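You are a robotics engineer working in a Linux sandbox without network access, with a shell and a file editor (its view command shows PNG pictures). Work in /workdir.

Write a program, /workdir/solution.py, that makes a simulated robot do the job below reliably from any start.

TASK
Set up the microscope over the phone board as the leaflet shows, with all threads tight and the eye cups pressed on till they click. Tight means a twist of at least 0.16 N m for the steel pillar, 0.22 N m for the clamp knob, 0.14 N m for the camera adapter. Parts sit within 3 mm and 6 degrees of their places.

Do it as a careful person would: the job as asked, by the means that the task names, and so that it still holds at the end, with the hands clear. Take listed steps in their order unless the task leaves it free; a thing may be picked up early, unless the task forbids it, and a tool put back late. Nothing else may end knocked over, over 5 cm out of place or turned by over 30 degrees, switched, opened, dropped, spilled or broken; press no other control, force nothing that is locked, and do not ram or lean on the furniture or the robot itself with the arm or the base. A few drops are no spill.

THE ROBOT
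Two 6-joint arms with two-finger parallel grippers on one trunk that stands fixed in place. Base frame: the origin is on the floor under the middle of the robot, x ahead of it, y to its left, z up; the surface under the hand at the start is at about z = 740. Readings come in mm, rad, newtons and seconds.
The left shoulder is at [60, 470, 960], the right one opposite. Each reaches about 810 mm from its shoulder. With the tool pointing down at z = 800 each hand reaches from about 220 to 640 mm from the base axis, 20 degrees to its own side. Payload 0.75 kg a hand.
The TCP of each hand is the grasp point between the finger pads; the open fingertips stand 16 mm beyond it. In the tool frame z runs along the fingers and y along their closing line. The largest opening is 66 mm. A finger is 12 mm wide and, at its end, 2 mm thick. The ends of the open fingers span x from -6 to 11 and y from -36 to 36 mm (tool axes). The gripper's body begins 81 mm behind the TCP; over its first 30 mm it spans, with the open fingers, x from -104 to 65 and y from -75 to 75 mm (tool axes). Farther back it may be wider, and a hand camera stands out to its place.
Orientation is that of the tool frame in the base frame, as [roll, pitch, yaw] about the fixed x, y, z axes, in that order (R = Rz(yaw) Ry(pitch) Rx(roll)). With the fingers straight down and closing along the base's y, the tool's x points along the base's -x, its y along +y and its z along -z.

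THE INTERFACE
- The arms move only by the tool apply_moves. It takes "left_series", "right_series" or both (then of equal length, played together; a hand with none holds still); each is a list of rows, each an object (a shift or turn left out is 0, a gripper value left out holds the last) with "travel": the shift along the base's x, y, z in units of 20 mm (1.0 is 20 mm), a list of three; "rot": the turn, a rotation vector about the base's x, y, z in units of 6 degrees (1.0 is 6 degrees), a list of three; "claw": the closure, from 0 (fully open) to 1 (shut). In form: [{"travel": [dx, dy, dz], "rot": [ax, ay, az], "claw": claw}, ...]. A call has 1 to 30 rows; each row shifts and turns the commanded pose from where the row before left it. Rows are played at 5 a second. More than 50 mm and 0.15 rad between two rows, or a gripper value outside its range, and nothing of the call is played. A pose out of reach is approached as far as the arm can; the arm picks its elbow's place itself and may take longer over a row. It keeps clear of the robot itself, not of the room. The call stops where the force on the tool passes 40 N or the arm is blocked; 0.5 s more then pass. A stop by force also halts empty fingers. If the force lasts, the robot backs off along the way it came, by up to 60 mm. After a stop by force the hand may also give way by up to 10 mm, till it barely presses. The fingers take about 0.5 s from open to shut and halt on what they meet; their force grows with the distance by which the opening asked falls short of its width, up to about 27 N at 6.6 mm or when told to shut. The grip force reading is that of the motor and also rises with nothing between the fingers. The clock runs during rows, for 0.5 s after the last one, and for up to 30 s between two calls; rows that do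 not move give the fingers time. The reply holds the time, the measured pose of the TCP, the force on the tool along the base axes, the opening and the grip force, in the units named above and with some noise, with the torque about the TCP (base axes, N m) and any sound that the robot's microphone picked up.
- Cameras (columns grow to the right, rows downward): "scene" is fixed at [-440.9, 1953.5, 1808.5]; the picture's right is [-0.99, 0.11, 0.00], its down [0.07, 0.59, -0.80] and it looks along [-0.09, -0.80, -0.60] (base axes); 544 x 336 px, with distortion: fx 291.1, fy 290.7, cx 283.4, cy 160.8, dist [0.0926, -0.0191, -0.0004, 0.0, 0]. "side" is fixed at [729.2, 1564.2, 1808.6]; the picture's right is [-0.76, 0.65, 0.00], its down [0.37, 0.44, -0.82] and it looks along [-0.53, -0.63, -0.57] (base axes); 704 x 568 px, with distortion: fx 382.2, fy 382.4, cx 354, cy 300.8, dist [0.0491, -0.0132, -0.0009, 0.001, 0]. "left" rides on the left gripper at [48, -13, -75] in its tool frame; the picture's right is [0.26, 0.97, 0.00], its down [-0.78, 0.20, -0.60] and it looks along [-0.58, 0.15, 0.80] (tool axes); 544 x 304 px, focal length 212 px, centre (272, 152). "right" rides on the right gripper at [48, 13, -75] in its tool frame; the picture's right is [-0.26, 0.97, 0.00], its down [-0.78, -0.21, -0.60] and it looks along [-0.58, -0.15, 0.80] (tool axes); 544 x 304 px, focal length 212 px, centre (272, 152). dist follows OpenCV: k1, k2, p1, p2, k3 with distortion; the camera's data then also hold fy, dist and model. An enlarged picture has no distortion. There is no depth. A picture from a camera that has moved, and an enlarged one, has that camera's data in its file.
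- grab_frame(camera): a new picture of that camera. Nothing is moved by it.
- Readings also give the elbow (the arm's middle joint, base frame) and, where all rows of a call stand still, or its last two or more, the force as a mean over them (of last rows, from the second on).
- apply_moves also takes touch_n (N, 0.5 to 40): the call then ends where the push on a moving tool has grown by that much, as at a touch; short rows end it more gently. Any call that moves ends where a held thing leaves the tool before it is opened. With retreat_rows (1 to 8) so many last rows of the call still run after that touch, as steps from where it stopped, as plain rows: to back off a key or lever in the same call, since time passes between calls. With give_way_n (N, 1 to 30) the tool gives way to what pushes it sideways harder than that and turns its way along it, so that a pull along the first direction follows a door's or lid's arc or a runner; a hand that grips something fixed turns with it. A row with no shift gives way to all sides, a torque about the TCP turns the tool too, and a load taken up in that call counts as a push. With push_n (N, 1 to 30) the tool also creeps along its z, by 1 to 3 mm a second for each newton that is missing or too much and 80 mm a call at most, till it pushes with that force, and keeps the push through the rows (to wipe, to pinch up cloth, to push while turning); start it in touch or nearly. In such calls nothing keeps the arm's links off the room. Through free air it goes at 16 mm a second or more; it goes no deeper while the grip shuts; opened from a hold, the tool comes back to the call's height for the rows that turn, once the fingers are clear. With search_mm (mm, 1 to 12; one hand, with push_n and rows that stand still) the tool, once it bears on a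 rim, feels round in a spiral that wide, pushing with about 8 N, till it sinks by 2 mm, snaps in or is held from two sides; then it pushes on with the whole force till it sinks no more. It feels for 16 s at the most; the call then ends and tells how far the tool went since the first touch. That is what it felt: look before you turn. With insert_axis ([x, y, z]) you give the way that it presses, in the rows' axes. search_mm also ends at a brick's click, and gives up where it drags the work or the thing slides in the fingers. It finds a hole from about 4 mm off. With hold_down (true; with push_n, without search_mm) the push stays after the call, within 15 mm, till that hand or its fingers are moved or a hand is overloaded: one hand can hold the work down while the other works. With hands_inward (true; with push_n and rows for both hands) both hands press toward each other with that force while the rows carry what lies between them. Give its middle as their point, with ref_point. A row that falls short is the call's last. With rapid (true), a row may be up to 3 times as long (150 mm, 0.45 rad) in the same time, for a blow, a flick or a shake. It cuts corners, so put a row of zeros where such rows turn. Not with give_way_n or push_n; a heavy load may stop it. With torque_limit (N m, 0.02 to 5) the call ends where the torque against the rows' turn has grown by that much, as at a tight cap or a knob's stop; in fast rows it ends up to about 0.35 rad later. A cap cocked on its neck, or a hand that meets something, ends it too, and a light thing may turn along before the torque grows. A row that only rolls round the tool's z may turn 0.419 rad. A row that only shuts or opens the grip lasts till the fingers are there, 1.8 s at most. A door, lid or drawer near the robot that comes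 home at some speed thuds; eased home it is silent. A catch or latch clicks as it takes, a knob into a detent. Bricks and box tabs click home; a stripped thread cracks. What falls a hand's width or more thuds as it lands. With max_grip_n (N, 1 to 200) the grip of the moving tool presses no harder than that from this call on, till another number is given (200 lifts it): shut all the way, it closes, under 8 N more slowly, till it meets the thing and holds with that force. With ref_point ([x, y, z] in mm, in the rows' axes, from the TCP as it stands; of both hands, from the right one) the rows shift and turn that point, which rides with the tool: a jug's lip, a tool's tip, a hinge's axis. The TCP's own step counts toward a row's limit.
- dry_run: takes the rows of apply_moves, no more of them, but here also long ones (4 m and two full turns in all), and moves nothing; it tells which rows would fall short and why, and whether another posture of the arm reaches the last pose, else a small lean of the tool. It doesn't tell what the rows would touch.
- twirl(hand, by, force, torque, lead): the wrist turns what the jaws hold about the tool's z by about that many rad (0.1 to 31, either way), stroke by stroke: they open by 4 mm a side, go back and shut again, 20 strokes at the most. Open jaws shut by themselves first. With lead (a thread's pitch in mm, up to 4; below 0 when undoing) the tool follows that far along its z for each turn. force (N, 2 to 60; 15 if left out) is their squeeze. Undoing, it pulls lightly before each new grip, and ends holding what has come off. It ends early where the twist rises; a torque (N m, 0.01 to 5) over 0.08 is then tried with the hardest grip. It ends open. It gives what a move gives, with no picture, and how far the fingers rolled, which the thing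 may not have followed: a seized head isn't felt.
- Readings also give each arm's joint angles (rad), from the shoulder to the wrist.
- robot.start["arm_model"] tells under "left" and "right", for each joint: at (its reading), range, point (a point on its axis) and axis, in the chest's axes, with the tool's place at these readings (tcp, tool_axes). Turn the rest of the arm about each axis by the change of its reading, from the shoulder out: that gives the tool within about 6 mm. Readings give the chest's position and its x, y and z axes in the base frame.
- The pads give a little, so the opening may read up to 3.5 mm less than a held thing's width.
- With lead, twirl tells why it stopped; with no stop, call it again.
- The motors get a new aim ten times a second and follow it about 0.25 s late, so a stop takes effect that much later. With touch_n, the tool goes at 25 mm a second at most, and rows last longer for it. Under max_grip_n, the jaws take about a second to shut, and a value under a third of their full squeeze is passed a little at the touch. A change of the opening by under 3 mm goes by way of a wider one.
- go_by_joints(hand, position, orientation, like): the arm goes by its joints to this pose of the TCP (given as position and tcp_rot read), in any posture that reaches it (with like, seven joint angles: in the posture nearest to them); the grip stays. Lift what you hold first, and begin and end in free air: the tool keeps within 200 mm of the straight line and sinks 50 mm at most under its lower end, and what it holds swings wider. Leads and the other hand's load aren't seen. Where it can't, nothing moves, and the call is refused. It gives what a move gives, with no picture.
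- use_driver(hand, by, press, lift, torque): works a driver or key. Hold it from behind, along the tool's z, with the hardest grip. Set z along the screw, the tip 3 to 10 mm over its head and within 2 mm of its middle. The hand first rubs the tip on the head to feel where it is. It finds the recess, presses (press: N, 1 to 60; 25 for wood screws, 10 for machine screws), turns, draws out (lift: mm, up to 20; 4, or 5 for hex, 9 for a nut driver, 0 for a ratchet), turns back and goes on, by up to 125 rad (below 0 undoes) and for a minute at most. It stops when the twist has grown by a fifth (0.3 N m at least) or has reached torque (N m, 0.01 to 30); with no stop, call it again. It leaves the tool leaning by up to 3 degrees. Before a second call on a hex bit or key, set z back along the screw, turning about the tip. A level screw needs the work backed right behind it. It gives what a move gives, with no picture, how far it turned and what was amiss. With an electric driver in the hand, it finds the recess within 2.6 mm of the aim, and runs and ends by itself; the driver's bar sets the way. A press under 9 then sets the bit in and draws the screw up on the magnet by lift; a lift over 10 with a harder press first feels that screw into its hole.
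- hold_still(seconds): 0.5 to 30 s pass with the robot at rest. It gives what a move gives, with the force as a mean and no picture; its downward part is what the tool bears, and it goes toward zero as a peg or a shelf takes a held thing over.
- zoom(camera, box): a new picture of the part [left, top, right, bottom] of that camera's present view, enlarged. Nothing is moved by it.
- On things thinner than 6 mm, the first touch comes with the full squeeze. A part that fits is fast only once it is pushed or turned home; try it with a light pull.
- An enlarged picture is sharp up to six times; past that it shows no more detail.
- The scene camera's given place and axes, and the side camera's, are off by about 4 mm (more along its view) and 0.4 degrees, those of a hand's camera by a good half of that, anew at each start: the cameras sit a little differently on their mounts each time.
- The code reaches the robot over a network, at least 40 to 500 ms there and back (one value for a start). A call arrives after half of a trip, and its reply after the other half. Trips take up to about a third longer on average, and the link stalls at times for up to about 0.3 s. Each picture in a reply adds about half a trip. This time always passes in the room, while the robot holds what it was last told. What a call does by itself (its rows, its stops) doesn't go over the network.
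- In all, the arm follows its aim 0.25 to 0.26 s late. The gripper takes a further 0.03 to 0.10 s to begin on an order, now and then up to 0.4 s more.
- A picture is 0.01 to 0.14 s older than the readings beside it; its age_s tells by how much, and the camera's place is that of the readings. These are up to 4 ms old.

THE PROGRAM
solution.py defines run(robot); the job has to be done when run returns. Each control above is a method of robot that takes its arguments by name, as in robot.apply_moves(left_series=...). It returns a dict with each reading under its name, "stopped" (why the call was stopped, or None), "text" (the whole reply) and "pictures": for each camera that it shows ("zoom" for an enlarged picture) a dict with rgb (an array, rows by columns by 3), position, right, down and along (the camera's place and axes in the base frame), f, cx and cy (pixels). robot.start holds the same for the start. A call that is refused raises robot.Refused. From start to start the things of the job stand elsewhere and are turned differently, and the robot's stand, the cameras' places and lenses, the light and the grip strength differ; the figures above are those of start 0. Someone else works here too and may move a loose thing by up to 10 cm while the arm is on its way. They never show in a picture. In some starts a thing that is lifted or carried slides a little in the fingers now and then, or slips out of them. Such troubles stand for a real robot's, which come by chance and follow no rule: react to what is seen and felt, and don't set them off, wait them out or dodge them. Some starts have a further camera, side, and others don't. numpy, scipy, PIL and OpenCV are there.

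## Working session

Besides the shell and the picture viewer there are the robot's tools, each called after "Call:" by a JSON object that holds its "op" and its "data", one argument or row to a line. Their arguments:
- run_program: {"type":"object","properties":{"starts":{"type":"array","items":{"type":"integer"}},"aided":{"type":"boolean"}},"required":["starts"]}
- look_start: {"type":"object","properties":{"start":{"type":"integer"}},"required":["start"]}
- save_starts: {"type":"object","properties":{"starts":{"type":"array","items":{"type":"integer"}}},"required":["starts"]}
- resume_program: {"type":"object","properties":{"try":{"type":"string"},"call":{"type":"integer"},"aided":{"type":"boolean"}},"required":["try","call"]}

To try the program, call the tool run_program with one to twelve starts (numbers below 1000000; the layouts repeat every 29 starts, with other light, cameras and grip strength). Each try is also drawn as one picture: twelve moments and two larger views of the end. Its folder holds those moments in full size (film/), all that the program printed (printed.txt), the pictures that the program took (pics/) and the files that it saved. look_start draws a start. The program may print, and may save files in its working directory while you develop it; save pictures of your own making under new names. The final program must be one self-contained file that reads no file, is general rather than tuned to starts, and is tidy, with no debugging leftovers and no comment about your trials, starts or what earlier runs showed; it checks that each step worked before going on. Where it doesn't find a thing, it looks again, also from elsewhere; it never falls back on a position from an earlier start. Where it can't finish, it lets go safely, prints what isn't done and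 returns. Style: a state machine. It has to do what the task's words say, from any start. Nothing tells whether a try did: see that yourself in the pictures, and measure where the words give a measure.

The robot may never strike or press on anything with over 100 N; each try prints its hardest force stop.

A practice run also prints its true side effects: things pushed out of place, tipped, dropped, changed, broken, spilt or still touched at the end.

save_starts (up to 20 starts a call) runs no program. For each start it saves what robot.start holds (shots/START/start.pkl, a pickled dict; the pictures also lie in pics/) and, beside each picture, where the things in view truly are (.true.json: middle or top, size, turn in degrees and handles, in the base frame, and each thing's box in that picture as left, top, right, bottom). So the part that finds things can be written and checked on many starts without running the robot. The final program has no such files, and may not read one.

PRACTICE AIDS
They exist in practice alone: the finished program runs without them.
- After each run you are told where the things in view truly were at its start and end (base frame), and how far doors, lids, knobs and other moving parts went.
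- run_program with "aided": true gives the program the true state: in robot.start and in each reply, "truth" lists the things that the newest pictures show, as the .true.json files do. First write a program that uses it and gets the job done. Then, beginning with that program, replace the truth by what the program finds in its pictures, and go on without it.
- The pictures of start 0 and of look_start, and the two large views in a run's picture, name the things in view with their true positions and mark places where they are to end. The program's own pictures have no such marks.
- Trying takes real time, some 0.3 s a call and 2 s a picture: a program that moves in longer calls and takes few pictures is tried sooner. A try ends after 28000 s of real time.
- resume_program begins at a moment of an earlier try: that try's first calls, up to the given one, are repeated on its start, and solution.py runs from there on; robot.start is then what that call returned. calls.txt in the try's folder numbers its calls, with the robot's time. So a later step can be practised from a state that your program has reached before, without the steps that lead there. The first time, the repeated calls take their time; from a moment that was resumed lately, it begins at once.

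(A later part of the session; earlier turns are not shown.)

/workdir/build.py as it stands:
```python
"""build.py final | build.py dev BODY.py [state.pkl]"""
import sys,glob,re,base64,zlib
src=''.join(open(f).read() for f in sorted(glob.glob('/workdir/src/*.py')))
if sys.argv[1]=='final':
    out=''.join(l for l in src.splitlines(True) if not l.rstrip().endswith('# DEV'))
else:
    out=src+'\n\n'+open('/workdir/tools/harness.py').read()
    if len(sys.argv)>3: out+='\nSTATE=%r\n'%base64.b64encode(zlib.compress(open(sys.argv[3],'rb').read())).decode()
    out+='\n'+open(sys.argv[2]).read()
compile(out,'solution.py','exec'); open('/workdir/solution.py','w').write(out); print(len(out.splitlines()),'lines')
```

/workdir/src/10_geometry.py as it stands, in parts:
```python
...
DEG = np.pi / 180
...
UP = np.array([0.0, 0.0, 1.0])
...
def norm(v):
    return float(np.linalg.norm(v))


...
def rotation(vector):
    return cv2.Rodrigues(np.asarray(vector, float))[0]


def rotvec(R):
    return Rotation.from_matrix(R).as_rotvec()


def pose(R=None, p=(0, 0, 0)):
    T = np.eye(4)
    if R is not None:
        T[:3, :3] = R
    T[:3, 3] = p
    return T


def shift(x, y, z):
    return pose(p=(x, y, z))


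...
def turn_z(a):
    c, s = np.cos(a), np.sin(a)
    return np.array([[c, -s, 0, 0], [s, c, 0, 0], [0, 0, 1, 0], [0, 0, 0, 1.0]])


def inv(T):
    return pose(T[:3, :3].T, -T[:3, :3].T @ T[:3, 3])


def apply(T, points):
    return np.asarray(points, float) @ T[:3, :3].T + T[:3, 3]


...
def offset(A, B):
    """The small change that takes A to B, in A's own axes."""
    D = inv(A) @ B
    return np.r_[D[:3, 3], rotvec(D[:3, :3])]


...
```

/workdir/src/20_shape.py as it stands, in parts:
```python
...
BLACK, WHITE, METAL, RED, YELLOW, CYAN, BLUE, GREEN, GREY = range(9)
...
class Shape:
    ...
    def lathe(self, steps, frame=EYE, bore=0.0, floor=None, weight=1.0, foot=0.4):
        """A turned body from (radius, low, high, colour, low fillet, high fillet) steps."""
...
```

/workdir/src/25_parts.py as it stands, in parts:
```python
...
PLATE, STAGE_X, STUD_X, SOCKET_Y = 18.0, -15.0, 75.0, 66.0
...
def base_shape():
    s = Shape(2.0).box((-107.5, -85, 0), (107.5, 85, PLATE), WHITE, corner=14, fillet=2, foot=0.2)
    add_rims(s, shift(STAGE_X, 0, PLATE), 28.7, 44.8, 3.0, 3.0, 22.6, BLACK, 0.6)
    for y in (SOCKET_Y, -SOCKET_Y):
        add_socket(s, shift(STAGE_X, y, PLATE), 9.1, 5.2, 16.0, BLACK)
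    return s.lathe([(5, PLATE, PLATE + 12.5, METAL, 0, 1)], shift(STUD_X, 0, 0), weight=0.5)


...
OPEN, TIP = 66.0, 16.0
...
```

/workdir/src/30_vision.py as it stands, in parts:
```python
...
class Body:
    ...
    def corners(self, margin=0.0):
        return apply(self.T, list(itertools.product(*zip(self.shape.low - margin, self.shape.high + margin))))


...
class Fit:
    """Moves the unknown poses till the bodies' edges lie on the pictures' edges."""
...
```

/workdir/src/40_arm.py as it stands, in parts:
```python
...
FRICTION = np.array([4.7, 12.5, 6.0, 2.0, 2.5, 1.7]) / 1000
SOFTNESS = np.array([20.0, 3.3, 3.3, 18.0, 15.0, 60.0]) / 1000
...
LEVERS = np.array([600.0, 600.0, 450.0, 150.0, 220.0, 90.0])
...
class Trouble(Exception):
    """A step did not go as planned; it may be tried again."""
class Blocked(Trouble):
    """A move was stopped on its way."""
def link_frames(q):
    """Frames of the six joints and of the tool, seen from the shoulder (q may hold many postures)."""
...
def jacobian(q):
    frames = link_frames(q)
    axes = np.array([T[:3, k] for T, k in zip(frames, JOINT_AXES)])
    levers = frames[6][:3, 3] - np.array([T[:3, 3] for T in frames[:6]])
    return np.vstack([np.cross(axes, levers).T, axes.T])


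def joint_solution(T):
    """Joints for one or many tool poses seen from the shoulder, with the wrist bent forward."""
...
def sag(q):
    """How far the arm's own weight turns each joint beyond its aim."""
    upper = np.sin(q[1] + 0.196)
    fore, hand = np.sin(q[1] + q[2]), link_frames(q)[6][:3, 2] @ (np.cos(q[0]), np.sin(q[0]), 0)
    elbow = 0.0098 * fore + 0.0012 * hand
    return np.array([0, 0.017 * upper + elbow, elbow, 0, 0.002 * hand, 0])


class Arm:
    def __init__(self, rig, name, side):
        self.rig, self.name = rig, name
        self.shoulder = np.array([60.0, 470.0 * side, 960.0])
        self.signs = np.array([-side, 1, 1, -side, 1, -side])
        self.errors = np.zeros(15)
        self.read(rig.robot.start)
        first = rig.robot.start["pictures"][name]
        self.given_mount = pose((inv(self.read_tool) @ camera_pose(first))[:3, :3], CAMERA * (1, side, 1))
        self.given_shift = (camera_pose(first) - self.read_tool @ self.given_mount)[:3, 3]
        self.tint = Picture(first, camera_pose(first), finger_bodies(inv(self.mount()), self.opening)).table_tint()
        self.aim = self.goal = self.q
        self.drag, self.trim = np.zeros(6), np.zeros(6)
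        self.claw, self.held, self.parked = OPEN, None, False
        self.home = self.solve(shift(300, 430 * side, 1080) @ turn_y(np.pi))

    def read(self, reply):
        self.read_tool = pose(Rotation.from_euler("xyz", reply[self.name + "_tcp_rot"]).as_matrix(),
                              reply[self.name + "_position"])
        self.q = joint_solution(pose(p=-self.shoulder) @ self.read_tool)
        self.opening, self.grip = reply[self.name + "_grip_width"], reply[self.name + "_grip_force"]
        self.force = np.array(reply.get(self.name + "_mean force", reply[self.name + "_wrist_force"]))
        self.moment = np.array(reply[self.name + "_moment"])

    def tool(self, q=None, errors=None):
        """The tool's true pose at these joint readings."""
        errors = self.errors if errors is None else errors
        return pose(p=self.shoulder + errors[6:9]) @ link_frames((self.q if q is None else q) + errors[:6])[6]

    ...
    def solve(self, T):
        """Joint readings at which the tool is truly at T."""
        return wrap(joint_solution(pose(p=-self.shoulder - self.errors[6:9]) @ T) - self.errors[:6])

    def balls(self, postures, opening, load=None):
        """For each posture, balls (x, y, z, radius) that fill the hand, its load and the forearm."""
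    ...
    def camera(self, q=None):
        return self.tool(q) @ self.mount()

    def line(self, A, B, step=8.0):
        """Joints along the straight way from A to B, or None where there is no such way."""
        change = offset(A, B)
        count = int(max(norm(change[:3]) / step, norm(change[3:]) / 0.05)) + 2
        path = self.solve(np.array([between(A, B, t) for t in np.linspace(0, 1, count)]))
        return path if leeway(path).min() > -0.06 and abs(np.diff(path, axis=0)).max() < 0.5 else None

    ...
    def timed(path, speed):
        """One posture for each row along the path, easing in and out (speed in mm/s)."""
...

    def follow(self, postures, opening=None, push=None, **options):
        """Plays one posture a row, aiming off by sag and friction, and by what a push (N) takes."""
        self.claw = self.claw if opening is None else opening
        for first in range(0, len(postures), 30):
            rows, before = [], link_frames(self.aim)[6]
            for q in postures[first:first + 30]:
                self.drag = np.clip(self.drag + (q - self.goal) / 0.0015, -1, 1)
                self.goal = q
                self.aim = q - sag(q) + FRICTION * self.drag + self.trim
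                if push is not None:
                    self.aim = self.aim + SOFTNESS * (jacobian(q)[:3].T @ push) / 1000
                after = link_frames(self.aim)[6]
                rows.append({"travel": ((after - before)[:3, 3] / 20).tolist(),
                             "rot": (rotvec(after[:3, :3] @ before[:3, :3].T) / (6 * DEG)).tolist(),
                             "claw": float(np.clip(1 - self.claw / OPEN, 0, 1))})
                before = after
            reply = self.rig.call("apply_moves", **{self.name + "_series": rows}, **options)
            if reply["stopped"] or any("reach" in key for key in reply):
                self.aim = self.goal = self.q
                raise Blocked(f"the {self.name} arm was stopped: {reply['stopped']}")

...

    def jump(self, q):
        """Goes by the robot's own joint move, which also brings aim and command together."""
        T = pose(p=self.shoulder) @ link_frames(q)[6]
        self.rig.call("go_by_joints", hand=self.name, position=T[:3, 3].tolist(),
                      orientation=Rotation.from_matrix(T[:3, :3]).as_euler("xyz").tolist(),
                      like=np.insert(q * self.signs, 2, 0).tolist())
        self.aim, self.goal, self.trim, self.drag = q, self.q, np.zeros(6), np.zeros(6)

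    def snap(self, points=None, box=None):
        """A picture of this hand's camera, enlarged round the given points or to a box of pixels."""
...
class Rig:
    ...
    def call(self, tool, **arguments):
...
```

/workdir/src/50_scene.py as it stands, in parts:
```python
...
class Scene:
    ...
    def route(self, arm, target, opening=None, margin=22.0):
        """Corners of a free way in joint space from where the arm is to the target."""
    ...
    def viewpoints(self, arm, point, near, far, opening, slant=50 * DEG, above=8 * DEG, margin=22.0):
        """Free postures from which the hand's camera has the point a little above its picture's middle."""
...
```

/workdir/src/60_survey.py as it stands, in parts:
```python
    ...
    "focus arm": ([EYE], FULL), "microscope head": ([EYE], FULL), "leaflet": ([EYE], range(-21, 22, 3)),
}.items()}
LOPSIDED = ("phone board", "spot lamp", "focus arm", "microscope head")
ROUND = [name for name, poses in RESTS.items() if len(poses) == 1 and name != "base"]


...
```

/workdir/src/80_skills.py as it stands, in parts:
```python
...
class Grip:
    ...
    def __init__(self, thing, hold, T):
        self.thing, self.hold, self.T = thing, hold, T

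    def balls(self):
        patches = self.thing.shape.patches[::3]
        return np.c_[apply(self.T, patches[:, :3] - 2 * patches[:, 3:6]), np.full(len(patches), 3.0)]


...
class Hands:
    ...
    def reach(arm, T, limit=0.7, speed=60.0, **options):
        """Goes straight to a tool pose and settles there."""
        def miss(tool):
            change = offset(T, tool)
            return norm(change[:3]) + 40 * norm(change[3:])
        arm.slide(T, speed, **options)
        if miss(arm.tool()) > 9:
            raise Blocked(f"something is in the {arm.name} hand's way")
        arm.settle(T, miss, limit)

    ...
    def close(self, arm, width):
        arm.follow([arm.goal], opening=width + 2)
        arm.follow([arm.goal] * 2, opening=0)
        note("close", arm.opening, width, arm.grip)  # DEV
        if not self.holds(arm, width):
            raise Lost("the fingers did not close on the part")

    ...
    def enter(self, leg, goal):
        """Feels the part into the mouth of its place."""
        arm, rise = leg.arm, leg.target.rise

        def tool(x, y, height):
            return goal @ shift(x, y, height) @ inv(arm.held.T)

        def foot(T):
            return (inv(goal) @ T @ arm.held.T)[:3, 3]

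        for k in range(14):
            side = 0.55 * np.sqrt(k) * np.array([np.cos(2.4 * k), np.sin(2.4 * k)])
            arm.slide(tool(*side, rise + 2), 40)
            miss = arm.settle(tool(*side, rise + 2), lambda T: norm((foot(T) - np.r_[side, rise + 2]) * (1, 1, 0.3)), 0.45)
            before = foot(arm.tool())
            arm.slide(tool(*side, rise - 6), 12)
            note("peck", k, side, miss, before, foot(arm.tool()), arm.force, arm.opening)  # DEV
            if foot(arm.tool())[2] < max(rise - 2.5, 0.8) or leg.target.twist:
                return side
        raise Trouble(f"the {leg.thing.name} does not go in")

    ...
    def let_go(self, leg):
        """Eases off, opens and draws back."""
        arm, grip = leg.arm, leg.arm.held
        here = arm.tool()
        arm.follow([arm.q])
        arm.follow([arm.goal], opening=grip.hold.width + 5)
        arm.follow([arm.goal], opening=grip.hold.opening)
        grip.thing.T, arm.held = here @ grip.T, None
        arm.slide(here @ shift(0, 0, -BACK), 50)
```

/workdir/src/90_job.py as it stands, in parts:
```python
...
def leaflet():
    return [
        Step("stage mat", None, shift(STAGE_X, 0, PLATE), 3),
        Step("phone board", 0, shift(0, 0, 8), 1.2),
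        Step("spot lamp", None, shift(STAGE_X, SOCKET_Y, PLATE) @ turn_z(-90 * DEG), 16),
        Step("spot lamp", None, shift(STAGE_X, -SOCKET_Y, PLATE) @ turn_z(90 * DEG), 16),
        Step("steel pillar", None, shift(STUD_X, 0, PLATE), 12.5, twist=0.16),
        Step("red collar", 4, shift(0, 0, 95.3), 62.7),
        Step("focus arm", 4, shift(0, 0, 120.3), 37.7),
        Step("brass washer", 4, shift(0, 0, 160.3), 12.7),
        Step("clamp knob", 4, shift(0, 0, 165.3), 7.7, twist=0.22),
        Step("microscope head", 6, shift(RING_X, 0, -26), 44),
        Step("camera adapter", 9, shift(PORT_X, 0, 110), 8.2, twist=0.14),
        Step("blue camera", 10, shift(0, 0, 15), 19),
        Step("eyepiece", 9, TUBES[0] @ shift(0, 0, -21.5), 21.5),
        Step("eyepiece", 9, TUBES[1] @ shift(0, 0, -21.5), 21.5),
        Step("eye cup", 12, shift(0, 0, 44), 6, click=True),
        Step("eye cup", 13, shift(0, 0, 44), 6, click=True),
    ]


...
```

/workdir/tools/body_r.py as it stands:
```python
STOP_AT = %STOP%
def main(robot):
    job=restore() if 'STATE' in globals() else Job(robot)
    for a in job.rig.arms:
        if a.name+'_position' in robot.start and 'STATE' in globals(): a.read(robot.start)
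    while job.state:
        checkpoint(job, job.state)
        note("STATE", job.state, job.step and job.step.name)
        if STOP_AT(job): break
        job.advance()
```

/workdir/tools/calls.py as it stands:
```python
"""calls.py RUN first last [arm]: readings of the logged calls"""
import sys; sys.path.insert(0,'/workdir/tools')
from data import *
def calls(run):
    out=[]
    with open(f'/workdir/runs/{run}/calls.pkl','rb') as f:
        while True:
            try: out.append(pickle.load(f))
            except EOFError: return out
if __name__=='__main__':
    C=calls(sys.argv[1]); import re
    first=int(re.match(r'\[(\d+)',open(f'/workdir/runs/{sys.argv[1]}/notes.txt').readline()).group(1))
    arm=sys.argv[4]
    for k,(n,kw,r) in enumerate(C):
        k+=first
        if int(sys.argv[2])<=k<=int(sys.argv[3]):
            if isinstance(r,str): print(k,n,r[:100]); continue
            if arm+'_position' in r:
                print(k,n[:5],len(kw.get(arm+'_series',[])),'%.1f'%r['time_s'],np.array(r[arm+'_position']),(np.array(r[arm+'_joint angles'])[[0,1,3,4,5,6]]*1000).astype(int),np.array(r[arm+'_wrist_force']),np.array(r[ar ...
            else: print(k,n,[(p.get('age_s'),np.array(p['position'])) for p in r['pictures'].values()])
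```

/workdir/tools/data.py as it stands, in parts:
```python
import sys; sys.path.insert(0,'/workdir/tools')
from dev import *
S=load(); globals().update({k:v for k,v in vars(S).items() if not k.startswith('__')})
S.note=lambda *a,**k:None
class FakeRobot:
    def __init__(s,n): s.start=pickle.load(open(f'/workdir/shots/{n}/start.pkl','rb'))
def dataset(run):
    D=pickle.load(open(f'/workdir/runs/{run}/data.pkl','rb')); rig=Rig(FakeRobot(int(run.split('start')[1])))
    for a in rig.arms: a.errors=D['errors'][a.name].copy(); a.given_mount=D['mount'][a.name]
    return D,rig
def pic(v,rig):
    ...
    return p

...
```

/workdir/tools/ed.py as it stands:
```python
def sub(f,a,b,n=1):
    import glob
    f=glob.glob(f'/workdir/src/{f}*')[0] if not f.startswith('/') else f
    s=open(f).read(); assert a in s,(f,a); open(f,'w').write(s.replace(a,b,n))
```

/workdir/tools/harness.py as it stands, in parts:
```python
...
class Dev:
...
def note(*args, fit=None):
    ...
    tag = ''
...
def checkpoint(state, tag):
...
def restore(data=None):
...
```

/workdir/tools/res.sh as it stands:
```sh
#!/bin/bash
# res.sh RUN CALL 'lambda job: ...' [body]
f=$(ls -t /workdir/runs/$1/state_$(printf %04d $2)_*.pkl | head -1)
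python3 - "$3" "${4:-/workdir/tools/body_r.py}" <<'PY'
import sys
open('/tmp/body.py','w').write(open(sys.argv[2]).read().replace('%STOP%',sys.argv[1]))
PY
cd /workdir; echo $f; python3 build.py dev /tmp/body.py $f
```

View /tmp/m.png

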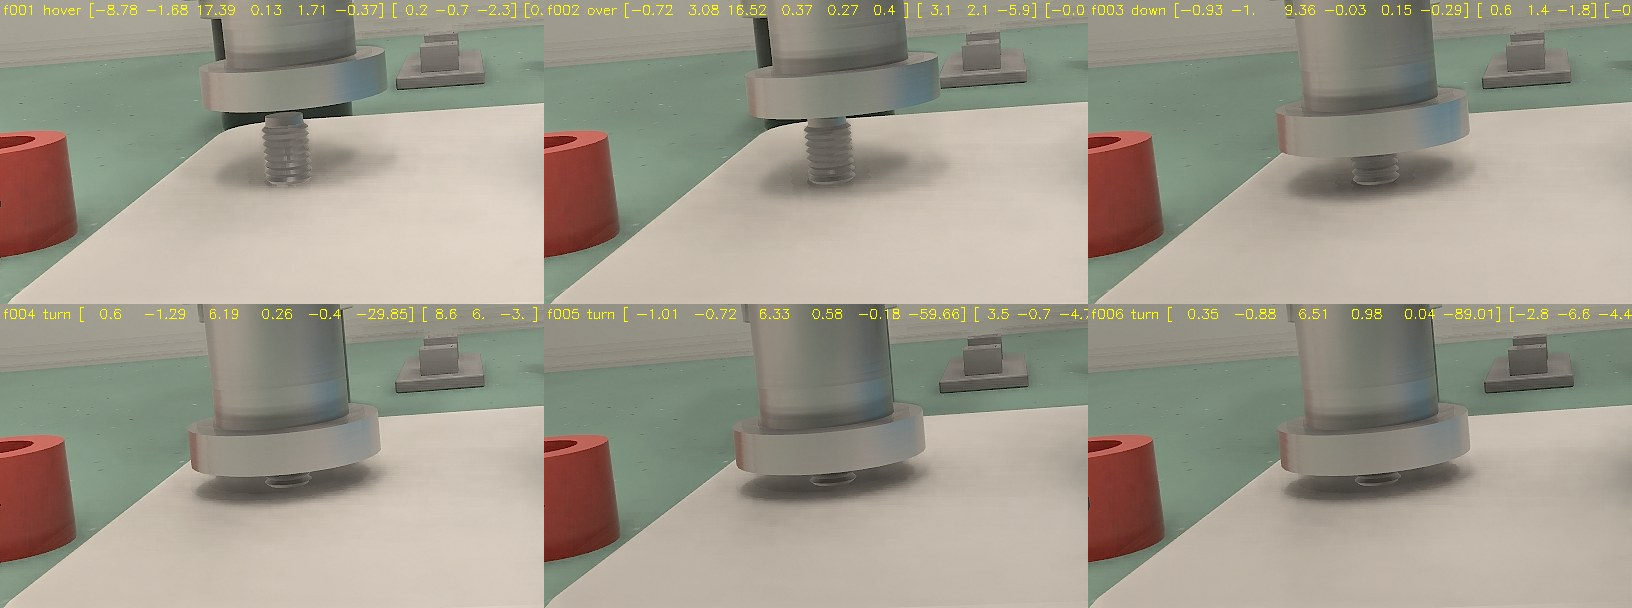

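```bash
cd /workdir
cat > tools/track.py <<'EOF'
import sys; sys.path.insert(0,'/workdir/tools')
from calls import *
def track(run,name):
    "per apply_moves call: aim path, reading"
    side=1 if name=='left' else -1; sh=np.array([60,470*side,960.]); A=None; out=[]
    for k,(n,kw,r) in enumerate(calls(run)):
        if isinstance(r,str) or name+'_position' not in r: continue
        T=pose(Rotation.from_euler('xyz',r[name+'_tcp_rot']).as_matrix(),r[name+'_position']); q=joint_solution(pose(p=-sh)@T)
        if n=='go_by_joints' and kw['hand']==name: A=pose(Rotation.from_euler('xyz',kw['orientation']).as_matrix(),kw['position']); continue
        if n=='apply_moves' and name+'_series' in kw and A is not None:
            path=[joint_solution(pose(p=-sh)@A)]
            for row in kw[name+'_series']:
                A=pose(rotation(np.array(row['rot'])*6*DEG)@A[:3,:3],A[:3,3]+20*np.array(row['travel'])); path.append(joint_solution(pose(p=-sh)@A))
            out.append(dict(k=k,path=np.array(path),q=q,open=r[name+'_grip_width'],grip=r[name+'_grip_force'],stopped=r['stopped']))
    return out
if __name__=='__main__':
    for d in track(sys.argv[1],sys.argv[2]):
        if int(sys.argv[3])<=d['k']<=int(sys.argv[4]):
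            a=d['path'][-1]; print(d['k'],len(d['path'])-1,'move',((a-d['path'][0])*1000).astype(int),'err',((d['q']-a-sag(d['q']))*1000).round(1),d['open'])
EOF
python3 tools/track.py 019_start13 right 0 125 | cut -c1-150;  python3 tools/track.py 019_start13 right 296 343
```

```text
5 13 move [-209  117 -116  258 -344  838] err [  5.7 -14.6  13.   -4.3   1.1  -5. ] 66.1
7 30 move [  401    18   162 -1122   201 -2130] err [ -5.8  -9.3 -12.4  14.4   3.1   4.2] 66.1
8 9 move [ 145   97  -37 -108   65 -453] err [ -5.3 -13.1   6.4   4.9  -4.9   4. ] 66.1
11 30 move [-757 -403  354 1628 -438 1178] err [  3.9   8.8  -5.4  -6.8   0.8 -11.1] 66.1
12 15 move [-183   62  155  485  -48  397] err [ -5.2  -7.8  -5.    2.3 -10.   -5. ] 66.1
15 6 move [ 159 -174  157   60 -384  372] err [ -5.5  12.7  -8.5  -0.    1.5 -11. ] 66.1
17 30 move [  451   117  -286 -1309   189 -1822] err [-3.3 -7.7 12.3 -0.1 -5.9 11. ] 66.1
18 30 move [  404   278  -156 -1115   273 -1587] err [ -7.  -15.   -5.2   5.3  -9.5   3.4] 66.1
20 5 move [-76 -49  86 -62 -43 367] err [ 4.9  8.2 -3.7  8.1 -4.4 -7.3] 66.1
22 30 move [-181  -95 -102  850  261 2104] err [  1.5 -16.6  20.5  -2.8  -7.9  -4.7] 66.1
24 12 move [-902 -667  314  436  394   -2] err [ 4.2  4.7 -1.6 -2.9 -8.   2.5] 66.1
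63 14 move [ 137  236   60 -305 -197 1427] err [-4.7 -7.9 -9.6  7.4  4.2 -6.4] 0.5
66 5 move [ -38  301 -467  224  229 -246] err [  8.4 -12.3  11.3  -2.8  -3.    7.1] 0.5
69 6 move [-162 -193  405 -338 -225   35] err [-0.4  8.1 -8.   9.2 -4.  -7.7] 0.5
72 22 move [  382  -279   116   574   189 -1850] err [-6.   6.5 -6.1 -3.3 -5.6  6. ] 0.5
75 17 move [  564  1238  -847   486 -1177  -524] err [ -5.3 -10.4   4.6  -5.3   8.    3.5] 66.2
77 4 move [  11   84 -107  -56   17   68] err [ -6.7 -11.7   8.7  13.    0.3 -19.8] 66.2
78 5 move [  10   91 -129  -52   25   64] err [-10.2 -15.1   8.3  12.3   5.1 -19.7] 66.2
79 1 move [ 3  1 -1 -6 -9 10] err [ -7.9 -16.    9.3  10.3   0.9 -14.9] 66.2
80 1 move [ 0  1 -1 -1  8  1] err [ -7.  -14.2   2.8  -3.1   4.4  -4.2] 66.2
81 1 move [0 0 0 0 0 0] err [ -6.6 -13.6   1.7   2.4   2.1  -8.3] 57.8
82 2 move [0 0 0 0 0 0] err [ -5.4 -14.    3.2   2.9  -3.7  -7.9] 54.9
83 5 move [  0 -77  29 -34  29  39] err [-4.  16.5 -2.8  1.  -4.6 -7.8] 54.9
85 22 move [-519 -152  322  384  286 -862] err [  5.5 -13.   -7.4  -0.8  -0.7   4.8] 54.9
87 4 move [ -1  30 -18  25 -13 -33] err [  5.2 -11.    2.  -14.1   3.9  14.3] 54.9
88 1 move [ -2 -27  15  11   0 -14] err [ 6.6 14.4 -0.6 -2.9 -8.5 -1. ] 54.9
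89 1 move [ -1  -1 -16  -6  12   6] err [ 6.8 13.9 11.1 -2.4 -5.3 -2.2] 54.9
90 1 move [ 0  0 -1  4 -6  0] err [ 6.8 14.   8.2 -6.4  1.2 -0.4] 54.9
91 1 move [ 0  0  8  2 -1 -3] err [ 5.9 12.6  1.1 -1.9 -4.   1.3] 54.9
92 6 move [  0  42 -11  11  -7 -16] err [  4.7 -24.3  13.6   0.2  -3.7   2.4] 54.9
93 1 move [  4 -42  16 -14  11  19] err [ 0.2 14.6 -5.3  1.2 -2.8 -5.2] 54.9
94 1 move [ 8  0  1 -2 -4  2] err [-4.4 13.2 -2.9 -2.8 -1.9 -5.8] 54.9
95 6 move [  0  42 -15  15  -9 -18] err [ -2.9 -17.6   5.7 -16.4   3.9  16.3] 54.9
96 1 move [ 0  4 -1  2 -1 -3] err [ -3.3 -22.2   8.3 -15.2   4.1  17.9] 54.9
97 1 move [  1 -36   3 -14   7  21] err [-4.4 14.7  1.6 -5.3 -0.9 -0. ] 54.9
98 1 move [0 0 0 0 0 0] err [-3.7  6.5  4.1 -6.7 -3.5  0.8] 60.9
99 1 move [0 0 0 0 0 0] err [-4.1  6.3  4.1  2.7 -2.8 -2.4] 65.7
100 7 move [ -60 -113  112  -13   40  -25] err [ 5.9 15.4 -9.7 -3.6 -2.9  3.9] 65.7
102 19 move [ -339 -1169   520  -895   801  1906] err [ -1.6   8.5 -11.2   5.1   1.2 -13. ] 65.7
125 18 move [ 865 1151 -561  316 -943 2134] err [  0.7 -10.3   1.7  -9.2   8.3   3.6] 43.8
296 30 move [ -254   -26   128   760   -64 -3804] err [  6.3  11.9  -9.6 -10.3   0.6  12. ] 31.4
297 2 move [-19  48  29 -85 -21 -37] err [  7.8 -13.2  -5.8   1.6  -2.2  -1.3] 31.4
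299 4 move [  25    5   91  152 -144 -189] err [ -5.2  -9.6 -12.3 -11.7   6.3   5.8] 31.4
300 5 move [ 26  53 -29  34 -37 -20] err [ -9.2 -13.6   4.8 -14.5   6.7   5.4] 32.4
301 1 move [ 2  0  4  6 -2 -2] err [-12.2 -11.4  -0.7 -12.    7.3   3.5] 31.9
302 1 move [  2 -18   9   1  -1   0] err [ -7.7   7.4 -10.  -10.    8.7   1.6] 31.6
303 1 move [-9 -8  1 -2 -1  2] err [ 2.3 14.9 -9.7 -7.2  4.6  1.7] 31.6
304 1 move [-2  0  0 -3  6 -2] err [ 5.5 10.5 -8.1 -4.6 -2.1  2.9] 31.6
305 1 move [0 0 0 0 0 0] err [ 4.4  9.2 -6.7 -4.8  5.   4. ] 15.7
306 2 move [0 0 0 0 0 0] err [ 4.6  7.9 -4.5 -4.1 -2.4  3.1] 12.4
307 5 move [  0 -60   4 -43  38  61] err [  4.3  13.1  -5.5   6.1  -5.1 -14.5] 12.4
309 28 move [  167    75   -43 -2358   -65   996] err [ 6.6 -8.5  4.5  8.2 -2.7 -2.9] 12.5
311 4 move [  5  38 -10 -26   7  33] err [  0.3 -12.5   2.6   8.3  -5.1  -9.1] 12.5
312 1 move [-5  1  0 -8  3  5] err [ 4.2 -8.5  2.4  6.9 -4.9 -6. ] 12.5
313 1 move [  0 -26   0  -2   1   0] err [ 3.4 15.7  1.4 -5.  -5.4  3.1] 12.5
314 1 move [ 2  0  0 10  0 -8] err [ 1.3 16.6 -2.   3.8 -3.1 -1.6] 12.5
315 1 move [ 1  0 11 -9 -4  6] err [ -1.   16.1 -11.5   6.6  -2.7  -7.4] 12.5
316 6 move [  0  44 -15 -18   1  25] err [-2.9 -9.1  2.9  3.  -7.  -6.1] 12.5
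317 6 move [  0  37  -8 -34   3  45] err [  0.4 -22.7   9.1  -1.8   2.1  -6.9] 12.4
318 1 move [  0 -38  20  -6   5  -7] err [  0.6  16.3 -13.4  11.9  -2.3  -9.1] 12.4
319 1 move [0 0 0 0 0 0] err [  0.9  16.3 -11.1   3.6  -0.3  -2.9] 18.4
320 1 move [0 0 0 0 0 0] err [ 0.3 16.5 -9.7 -3.5 -0.8  1.2] 31.6
321 7 move [  77 -106  112   59   45    3] err [-5.1 16.3 -9.6 -2.4 -0.4  0.7] 31.6
323 24 move [  34  147 -734 1642 -298  778] err [ -9.3 -13.7   6.5   6.   11.2 -18.2] 37.3
325 4 move [   1   85 -103  -10   22    6] err [ -6.3 -16.4  15.8  -0.8  -3.   -4.2] 37.3
326 1 move [ 0  4 -8  7 -1  0] err [ -6.1 -13.1   6.3  -5.3   7.6  -3.7] 37.3
327 5 move [   0   92 -126   -7   33    3] err [-6.3 -6.7 -8.7  0.4 15.9 -5.6] 37.3
328 1 move [  0 -29  23   1 -16   1] err [ -6.5  21.4 -25.    2.2  19.8  -8.8] 37.3
329 1 move [ 0 -3  6 -2 -3  2] err [ -6.3  20.5 -17.9  -6.1  13.6  -2.2] 37.3
330 1 move [  0   0 -10   9   7  -6] err [-5.2 18.2 -1.9  1.9  4.9 -4.8] 37.3
331 1 move [-2 15 -7 -9  3  5] err [ -2.9   1.4   3.8  15.6   4.1 -14.8] 37.3
332 1 move [0 0 0 0 0 0] err [ -3.4   1.9   0.1  12.6   9.1 -12.1] 21.6
333 2 move [0 0 0 0 0 0] err [ -4.2   2.   -0.7  15.    9.9 -15.4] 19.6
334 5 move [  0 -44 -27  -3  57   3] err [ -3.4  37.7   9.2  13.4  12.1 -17. ] 19.6
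336 20 move [ -529     5   -32   644   374 -1030] err [ 0.9 -3.8  1.  -8.3  8.1 -6.8] 19.6
338 4 move [  0   4  39  35 -38 -45] err [ -0.5  -4.8 -19.  -11.1  10.7   5.2] 19.6
339 1 move [ 11 -12   2   5   2  -5] err [-12.2   7.6 -18.3  -8.4   0.8   7.1] 19.6
340 1 move [  2 -12   0   0   7  -3] err [-13.9  18.9 -17.   -7.6   0.9  -0.8] 19.6
341 1 move [ 1  1 -3  0  0  6] err [-16.5  17.5 -13.5  -5.1   5.2  -9.1] 19.6
342 1 move [ 2  3 -2 -4 -7  4] err [-13.   13.3 -10.8  -8.1   5.1  -6.1] 19.6
343 6 move [  0  27  17  13 -14 -19] err [-11.8 -15.5 -20.2 -11.5   6.    7.5] 19.6
```

```bash
cd /workdir && PYTHONPATH=tools python3 - <<'EOF'
from ed import sub
s=open('/workdir/src/40_arm.py').read()
a=s.index('    def follow(self'); b=s.index('    def jump(self')
s=s[:a]+'''    def give(self, q, force, at):
        """How far a force (N, base axes) at a point of the tool frame turns each joint."""
        lever = link_frames(q)[6][:3, :3] @ at
        return SOFTNESS * (jacobian(q).T @ np.r_[force, np.cross(lever, force)]) / 1000

    def follow(self, postures, opening=None, push=None, **options):
        """Plays one posture a row. Each joint is aimed off by its sag and, while it has to move, by its
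        friction; `push` is a force that the held part is to press with."""
        self.claw = self.claw if opening is None else opening
        load = (0, 0, 0), (0, 0, 0)
        if self.held:
            load = -self.held.weight * UP, apply(self.held.T, self.held.thing.shape.middle)
        rest = self.q
        for first in range(0, len(postures), 30):
            rows, before = [], link_frames(self.aim)[6]
            for q in postures[first:first + 30]:
                way = np.sign(q - rest) * (abs(q - rest) * LEVERS > 0.4)
                rest, self.goal, pressing = np.where(way, q, rest), q, 0
                if push is not None:
                    pressing = self.give(q, push, self.held.T[:3, 3])
                    way = np.where(abs(pressing) > FRICTION / 4, np.sign(pressing), way)
                self.aim = rest - sag(q) - self.give(q, *load) + FRICTION * way + pressing + self.trim
                after = link_frames(self.aim)[6]
                rows.append({"travel": ((after - before)[:3, 3] / 20).tolist(),
                             "rot": (rotvec(after[:3, :3] @ before[:3, :3].T) / (6 * DEG)).tolist(),
                             "claw": float(np.clip(1 - self.claw / OPEN, 0, 1))})
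                before = after
            reply = self.rig.call("apply_moves", **{self.name + "_series": rows}, **options)
            if reply["stopped"] or any("reach" in key for key in reply):
                self.aim = self.goal = self.q
                raise Blocked(f"the {self.name} arm was stopped: {reply['stopped']}")

    def fingers(self, opening, **options):
        """Works the fingers while the arm stays where it is."""
        self.follow([self.q], opening, **options)

    def travel(self, corners, speed=190.0, **options):
        corners, self.trim = [self.goal] + list(corners), np.zeros(6)
        self.follow([q for pair in zip(corners, corners[1:]) for q in self.timed(pair, speed)], **options)

    def slide(self, T, speed=60.0, **options):
        path = self.line(self.tool(self.goal), T)
        if path is None:
            raise Trouble(f"the {self.name} arm cannot go straight on")
        self.follow(self.timed(path, speed), **options)

    def settle(self, miss, limit, tries=4):
        """Aims at the goal again, in free air, till miss(tool) is under the limit."""
        for _ in range(tries):
            if miss(self.tool()) < limit:
                break
            self.trim = np.clip(self.trim + 0.25 * (self.goal - self.q), -0.008, 0.008)
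            self.follow([self.goal])
        return miss(self.tool())

'''+s[b:]
s=s.replace("self.aim, self.goal, self.trim, self.drag = q, self.q, np.zeros(6), np.zeros(6)","self.aim, self.goal, self.trim = q, self.q, np.zeros(6)")
s=s.replace("        self.drag, self.trim = np.zeros(6), np.zeros(6)\n","        self.trim = np.zeros(6)\n")
open('/workdir/src/40_arm.py','w').write(s)
sub('80','''        self.thing, self.hold, self.T = thing, hold, T
''','''        self.thing, self.hold, self.T = thing, hold, T

    @property
    def weight(self):
        return WEIGHTS.get(self.thing.name, 0.3)
''')
sub('80','arm.settle(T, miss, limit)','arm.settle(miss, limit)')
sub('80','arm.settle(tool(*side, rise + 2), lambda','arm.settle(lambda')
sub('80','''        arm.follow([arm.goal], opening=width + 2)
        arm.follow([arm.goal] * 2, opening=0)
''','''        arm.fingers(width + 2)
        arm.fingers(0)
''')
sub('80','''        arm.follow([arm.q])
        arm.follow([arm.goal], opening=grip.hold.width + 5)
        arm.follow([arm.goal], opening=grip.hold.opening)
        grip.thing.T, arm.held = here @ grip.T, None
''','''        grip.thing.T, arm.held = here @ grip.T, None
        arm.follow([arm.q], opening=grip.hold.opening)
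''')
sub('25','''}.items()}

''','''}.items()}
WEIGHTS = {"steel pillar": 4.0, "focus arm": 2.0, "microscope head": 4.0, "blue camera": 0.8}

''')
sub('25','s.lathe([(5, PLATE, PLATE + 12.5, METAL, 0, 1)]','s.lathe([(5, PLATE, PLATE + 11.7, METAL, 0, 1), (3.9, PLATE + 11.7, PLATE + 14.2, METAL)]')
sub('90','PLATE), 12.5, twist','PLATE), 14.2, twist')
EOF
cat > tools/xlib.py <<'EOF'
def resumed(robot):
    job=restore()
    for a in job.rig.arms:
        if a.name+'_position' in robot.start: a.read(robot.start)
    return job
def side_look(job,point,tag,dist=130,el=12,arm=None,r=25):
    arm=job.rig.left; sc=job.scene
    if getattr(job,'watching',None)!=tag:
        Q=np.vstack([sc.viewpoints(arm,point,dist,dist+120,OPEN,88*DEG,0*DEG,15) for _ in range(6)])
        o=job.rig.right; mid,rad=o.balls(o.q[None],o.opening); 
        def ok(q):
            m,r=arm.balls(q[None],OPEN); return (np.linalg.norm(m[0][:,None]-mid[0],axis=2)-r[:,None]-rad).min()>50
        Q=[q for q in Q if ok(q)]
        q=min(Q,key=lambda q:abs(arm.camera(q)[2,2]+np.sin(el*DEG))*500+norm(arm.camera(q)[:3,3]-point))
        arm.parked=False; arm.travel(sc.route(arm,q,OPEN),opening=OPEN); job.watching=tag
    return arm.snap(point+np.array(list(itertools.product((-r,r),repeat=3))))
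D6=np.r_[1,1,1,57.3,57.3,57.3]
def truth(name): return [(t['centre'],t['yaw'],t['tilt'],t['foot_top_z']) for t in Dev.robot.truth if t['name']==name]
EOF
sed -i "s#out+='\\\\n'+open(sys.argv\[2\]).read()#out+='\\\\n'+open('/workdir/tools/xlib.py').read()+open(sys.argv[2]).read()#" build.py; tail -3 build.py
cat > tools/body_x1.py <<'EOF'
def main(robot):
    job=resumed(robot)
    leg=job.leg; arm=leg.arm; goal=job.goal; P=leg.target.T[:3,3]+10*UP; w='w'; arm.trim*=0
    def st(tag,look=True):
        fit=None
        if look: fit=Fit([arm.snap(box=[136,40,408,192])],[],[])
        ax=goal[:3,2]; 
        note(tag,offset(goal,arm.tool()@arm.held.T)*D6,'lag',(arm.goal-arm.q)*1000,arm.force,arm.moment,arm.opening,truth(leg.thing.name) if look else '')
    def at(a,z): return goal@shift(0,0,z)@turn_z(a*DEG)@inv(arm.held.T)
    for z in (30,45,30,45,30): arm.slide(at(0,z),30); st('free',False)
    job.hands.reach(arm,at(0,18),0.7,30); st('over')
    for z in (10,6,2,-2): arm.slide(at(0,z),12); st('down')
    for stroke in range(8):
        for a in (-30,-60,-90,-120):
            z=offset(goal,arm.tool()@arm.held.T)[2]
            arm.slide(at(a,z-0.3),90,push=-2*UP); st('turn',a in(-60,-120))
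        z=offset(goal,arm.tool()@arm.held.T)[2]; g=arm.held; T0=at(0,z); path=arm.solve(np.array([at(a,z) for a in range(-120,1,5)]))
        arm.held=None; arm.fingers(34); arm.follow(arm.timed(path,190)); arm.settle(lambda T:norm(offset(T,T0)[:3]),1.0); job.hands.close(arm,20); arm.held=g; st('regrip')
    checkpoint(job,'x')
EOF
tools/res.sh 019_start13 337 '' tools/body_x1.py
```

```text
    if len(sys.argv)>3: out+='\nSTATE=%r\n'%base64.b64encode(zlib.compress(open(sys.argv[3],'rb').read())).decode()
    out+='\n'+open('/workdir/tools/xlib.py').read()+open(sys.argv[2]).read()
compile(out,'solution.py','exec'); open('/workdir/solution.py','w').write(out); print(len(out.splitlines()),'lines')
/workdir/runs/019_start13/state_0337_put.pkl
2202 lines
```

Call:
{"op": "resume_program", "data": {
  "try": "019_start13",
  "call": 337,
  "aided": true
}}

```text
start 13: the program ran to its end; ended at 605 s after 23 calls; force stops 0; side effects: ms pillar is still touched; picture: runs/022_start13/film.png
truly, at the start (base frame, mm): stage mat middle [352.0, 154.0, 745.0], turned 82.0 degrees; phone board middle [375.0, 278.0, 754.0], turned -101.0 degrees; red collar middle [673.0, -97.0, 752.0], turned 99.0 degrees; focus arm middle [556.0, 264.0, 760.0], turned 122.0 degrees; brass washer middle [292.0, 324.0, 742.0], turned -131.0 degrees; microscope head middle [619.0, -254.0, 804.0], turned -23.0 degrees; eyepiece middle [289.0, -12.0, 765.0], turned -113.0 degrees; eyepiece middle [434.0, -328.0, 765.0], turned -163.0 degrees; blue camera middle [463.0, -419.0, 767.0], turned -148.0 degrees; spot lamp middle [351.0, -398.0, 748.0], turned -63.0 degrees; spot lamp middle [504.0, -497.0, 748.0], turned 43.0 degrees; steel pillar middle [428.0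, 134.0, 826.0], turned 103.0 degrees; clamp knob middle [445.0, 382.0, 751.0], turned 57.0 degrees; eye cup middle [355.0, -201.0, 748.0], turned -65.0 degrees; eye cup middle [425.0, -224.0, 748.0], turned 154.0 degrees; camera adapter middle [500.0, -350.0, 757.0], turned 64.0 degrees
truly, at the end (base frame, mm): stage mat middle [503.0, -65.0, 763.0], turned 90.0 degrees; phone board middle [503.0, -68.0, 769.0], turned -90.0 degrees; red collar middle [673.0, -97.0, 752.0], turned 99.0 degrees; focus arm middle [556.0, 264.0, 760.0], turned 122.0 degrees; brass washer middle [292.0, 324.0, 742.0], turned -131.0 degrees; microscope head middle [619.0, -254.0, 804.0], turned -23.0 degrees; eyepiece middle [289.0, -12.0, 765.0], turned -113.0 degrees; eyepiece middle [434.0, -328.0, 765.0], turned -163.0 degrees; blue camera middle [463.0, -419.0, 767.0], turned -148.0 degrees; spot lamp middle [504.0, -4.0, 798.0], turned -91.0 degrees; spot lamp middle [503.0, -127.0, 798.0], turned 92.0 degrees; steel pillar middle [593.0, -66.0, 850.0], turned 30.0 degrees; clamp knob middle [445.0, 382.0, 751.0], turned 57.0 degrees; eye cup middle [355.0, -201.0, 748.0], turned -65.0 degrees; eye cup middle [425.0, -224.0, 748.0], turned 154.0 degrees; camera adapter middle [500.0, -350.0, 757.0], turned 64.0 degrees
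tion.py", line 1087, in slide
    raise Trouble(f"the {self.name} arm cannot go straight on")
<run_path>.Trouble: the right arm cannot go straight on
```

```bash
cd /workdir; d=$(ls -d runs/* | tail -1); sed 's/  */ /g' $d/notes.txt | cut -c1-260
```

```text
[338 578s cpu0] free [-2.68 -0.38 21.93 0.24 0.52 -0. ] lag [ 2.03 -10.94 -1.9 1.7 1.83 4.08] [ 6. 2.4 -6.2] [-0.07 0.07 0.03] 19.70 
[339 579s cpu0] free [-2.75 1.2 35.23 0.53 0.68 0.4 ] lag [ 2.13 -16.82 4.8 -0.15 -7.67 6.16] [-0.5 0.1 -7.6] [ 0.04 -0.08 -0.03] 19.70 
[340 581s cpu0] free [-1.75 -3.86 28.57 -0.4 0.24 -0.33] lag [ 2.1 -2.9 2.72 8.77 4.85 -2.62] [ 2.2 0.1 -2.3] [-0.1 0.06 0.02] 19.70 
[341 583s cpu0] free [-3.01 -0.71 37.4 0.07 0.7 0.14] lag [ 1.2 -10.83 0.95 6.73 -1.24 3.03] [ 0.6 1.6 -6.8] [ 0.01 -0.07 -0.03] 19.70 
[342 585s cpu0] free [-1.35 -2.53 30.7 -0.32 0.18 0.05] lag [ 1.96 -1.69 7.09 6.97 -3.87 -0.82] [ 1.2 0.1 -1.8] [-0.09 0.06 0.01] 19.70 
[348 590s cpu0] over [-1.27 0.63 16.01 0.08 0.19 0.22] lag [ 0.8 -1.29 -2.63 -0.46 -2.3 4.66] [-1.7 -2. -6.9] [-0.01 0.01 -0.05] 19.70 [([591.0, -67.0, 860.0], 119.0, 1, [773.0, 947.0])]
[350 592s cpu0] down [ 0.47 -1.69 14.13 -0.22 -0.16 -0.13] lag [ 0.76 3.63 5.63 3.46 -2.36 -5.16] [ 0.9 0.1 -2.2] [-0.13 -0.02 -0.07] 19.70 [([593.0, -66.0, 858.0], 119.0, 1, [771.0, 945.0])]
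[352 594s cpu0] down [-0.31 -0.55 7.16 -0.04 0.04 -0.08] lag [ 0.37 1.12 2.13 3.07 -1.65 -3.82] [-0.6 -0.2 -3.5] [ 0.01 -0.04 0.01] 19.70 [([593.0, -66.0, 851.0], 119.0, 0, [764.0, 937.0])]
[354 596s cpu0] down [ 0.41 -1.9 6.78 -0.19 -0.14 -0.25] lag [ 0.79 4.29 6.77 5.51 -2.87 -9.34] [ 0.4 -0.7 -0.5] [-0.17 0.19 -0.01] 19.70 [([593.0, -66.0, 851.0], 119.0, 0, [764.0, 937.0])]
[356 598s cpu0] down [ 1.54 -2.17 6.73 -0.21 -0.54 -0.08] lag [ 2.52 8.17 9.31 -0.75 -7.53 -5.26] [-8.6 -6.5 2.8] [ 0.05 -0.15 -0.08] 19.70 [([593.0, -66.0, 851.0], 119.0, 0, [764.0, 937.0])]
[357 600s cpu0] turn [ 0.24 -1.61 6.19 0.08 -0.15 -29.62] lag [ 5.03 -4.27 6.06 -20.52 -3.54 24.89] [ 2.5 -1.1 4.3] [-0.08 0.17 0.03] 19.70 
[359 603s cpu0] turn [ 0.12 -1.44 6.16 0.31 -0.27 -59.56] lag [ 6.66 3.44 -6.33 -13.01 14.54 15.11] [ 2.3 -0.7 -2.5] [ 0.04 -0.08 0.06] 19.70 [([593.0, -66.0, 850.0], 60.0, 0, [764.0, 937.0])]
[360 605s cpu0] turn [ -0.13 -2.53 6.1 -0.05 -0.09 -89.28] lag [ 4.78 11.29 -22.37 -0.5 20.82 5.26] [-0.4 -4.2 -1.5] [-0.04 0.04 0.15] 19.70 
[360 605s cpu0] Traceback (most recent call last): File "solution.py", line 2161, in run try: main(Logged(robot)) ~~~~^^^^^^^^^^^^^^^ File "solution.py", line 2199, in main arm.slide(at(a,z-0.3),90,push=-2*UP); st('turn',a in(-60,-120)) ~~~~~~~~~^^^^^^^^^^^^^^
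```

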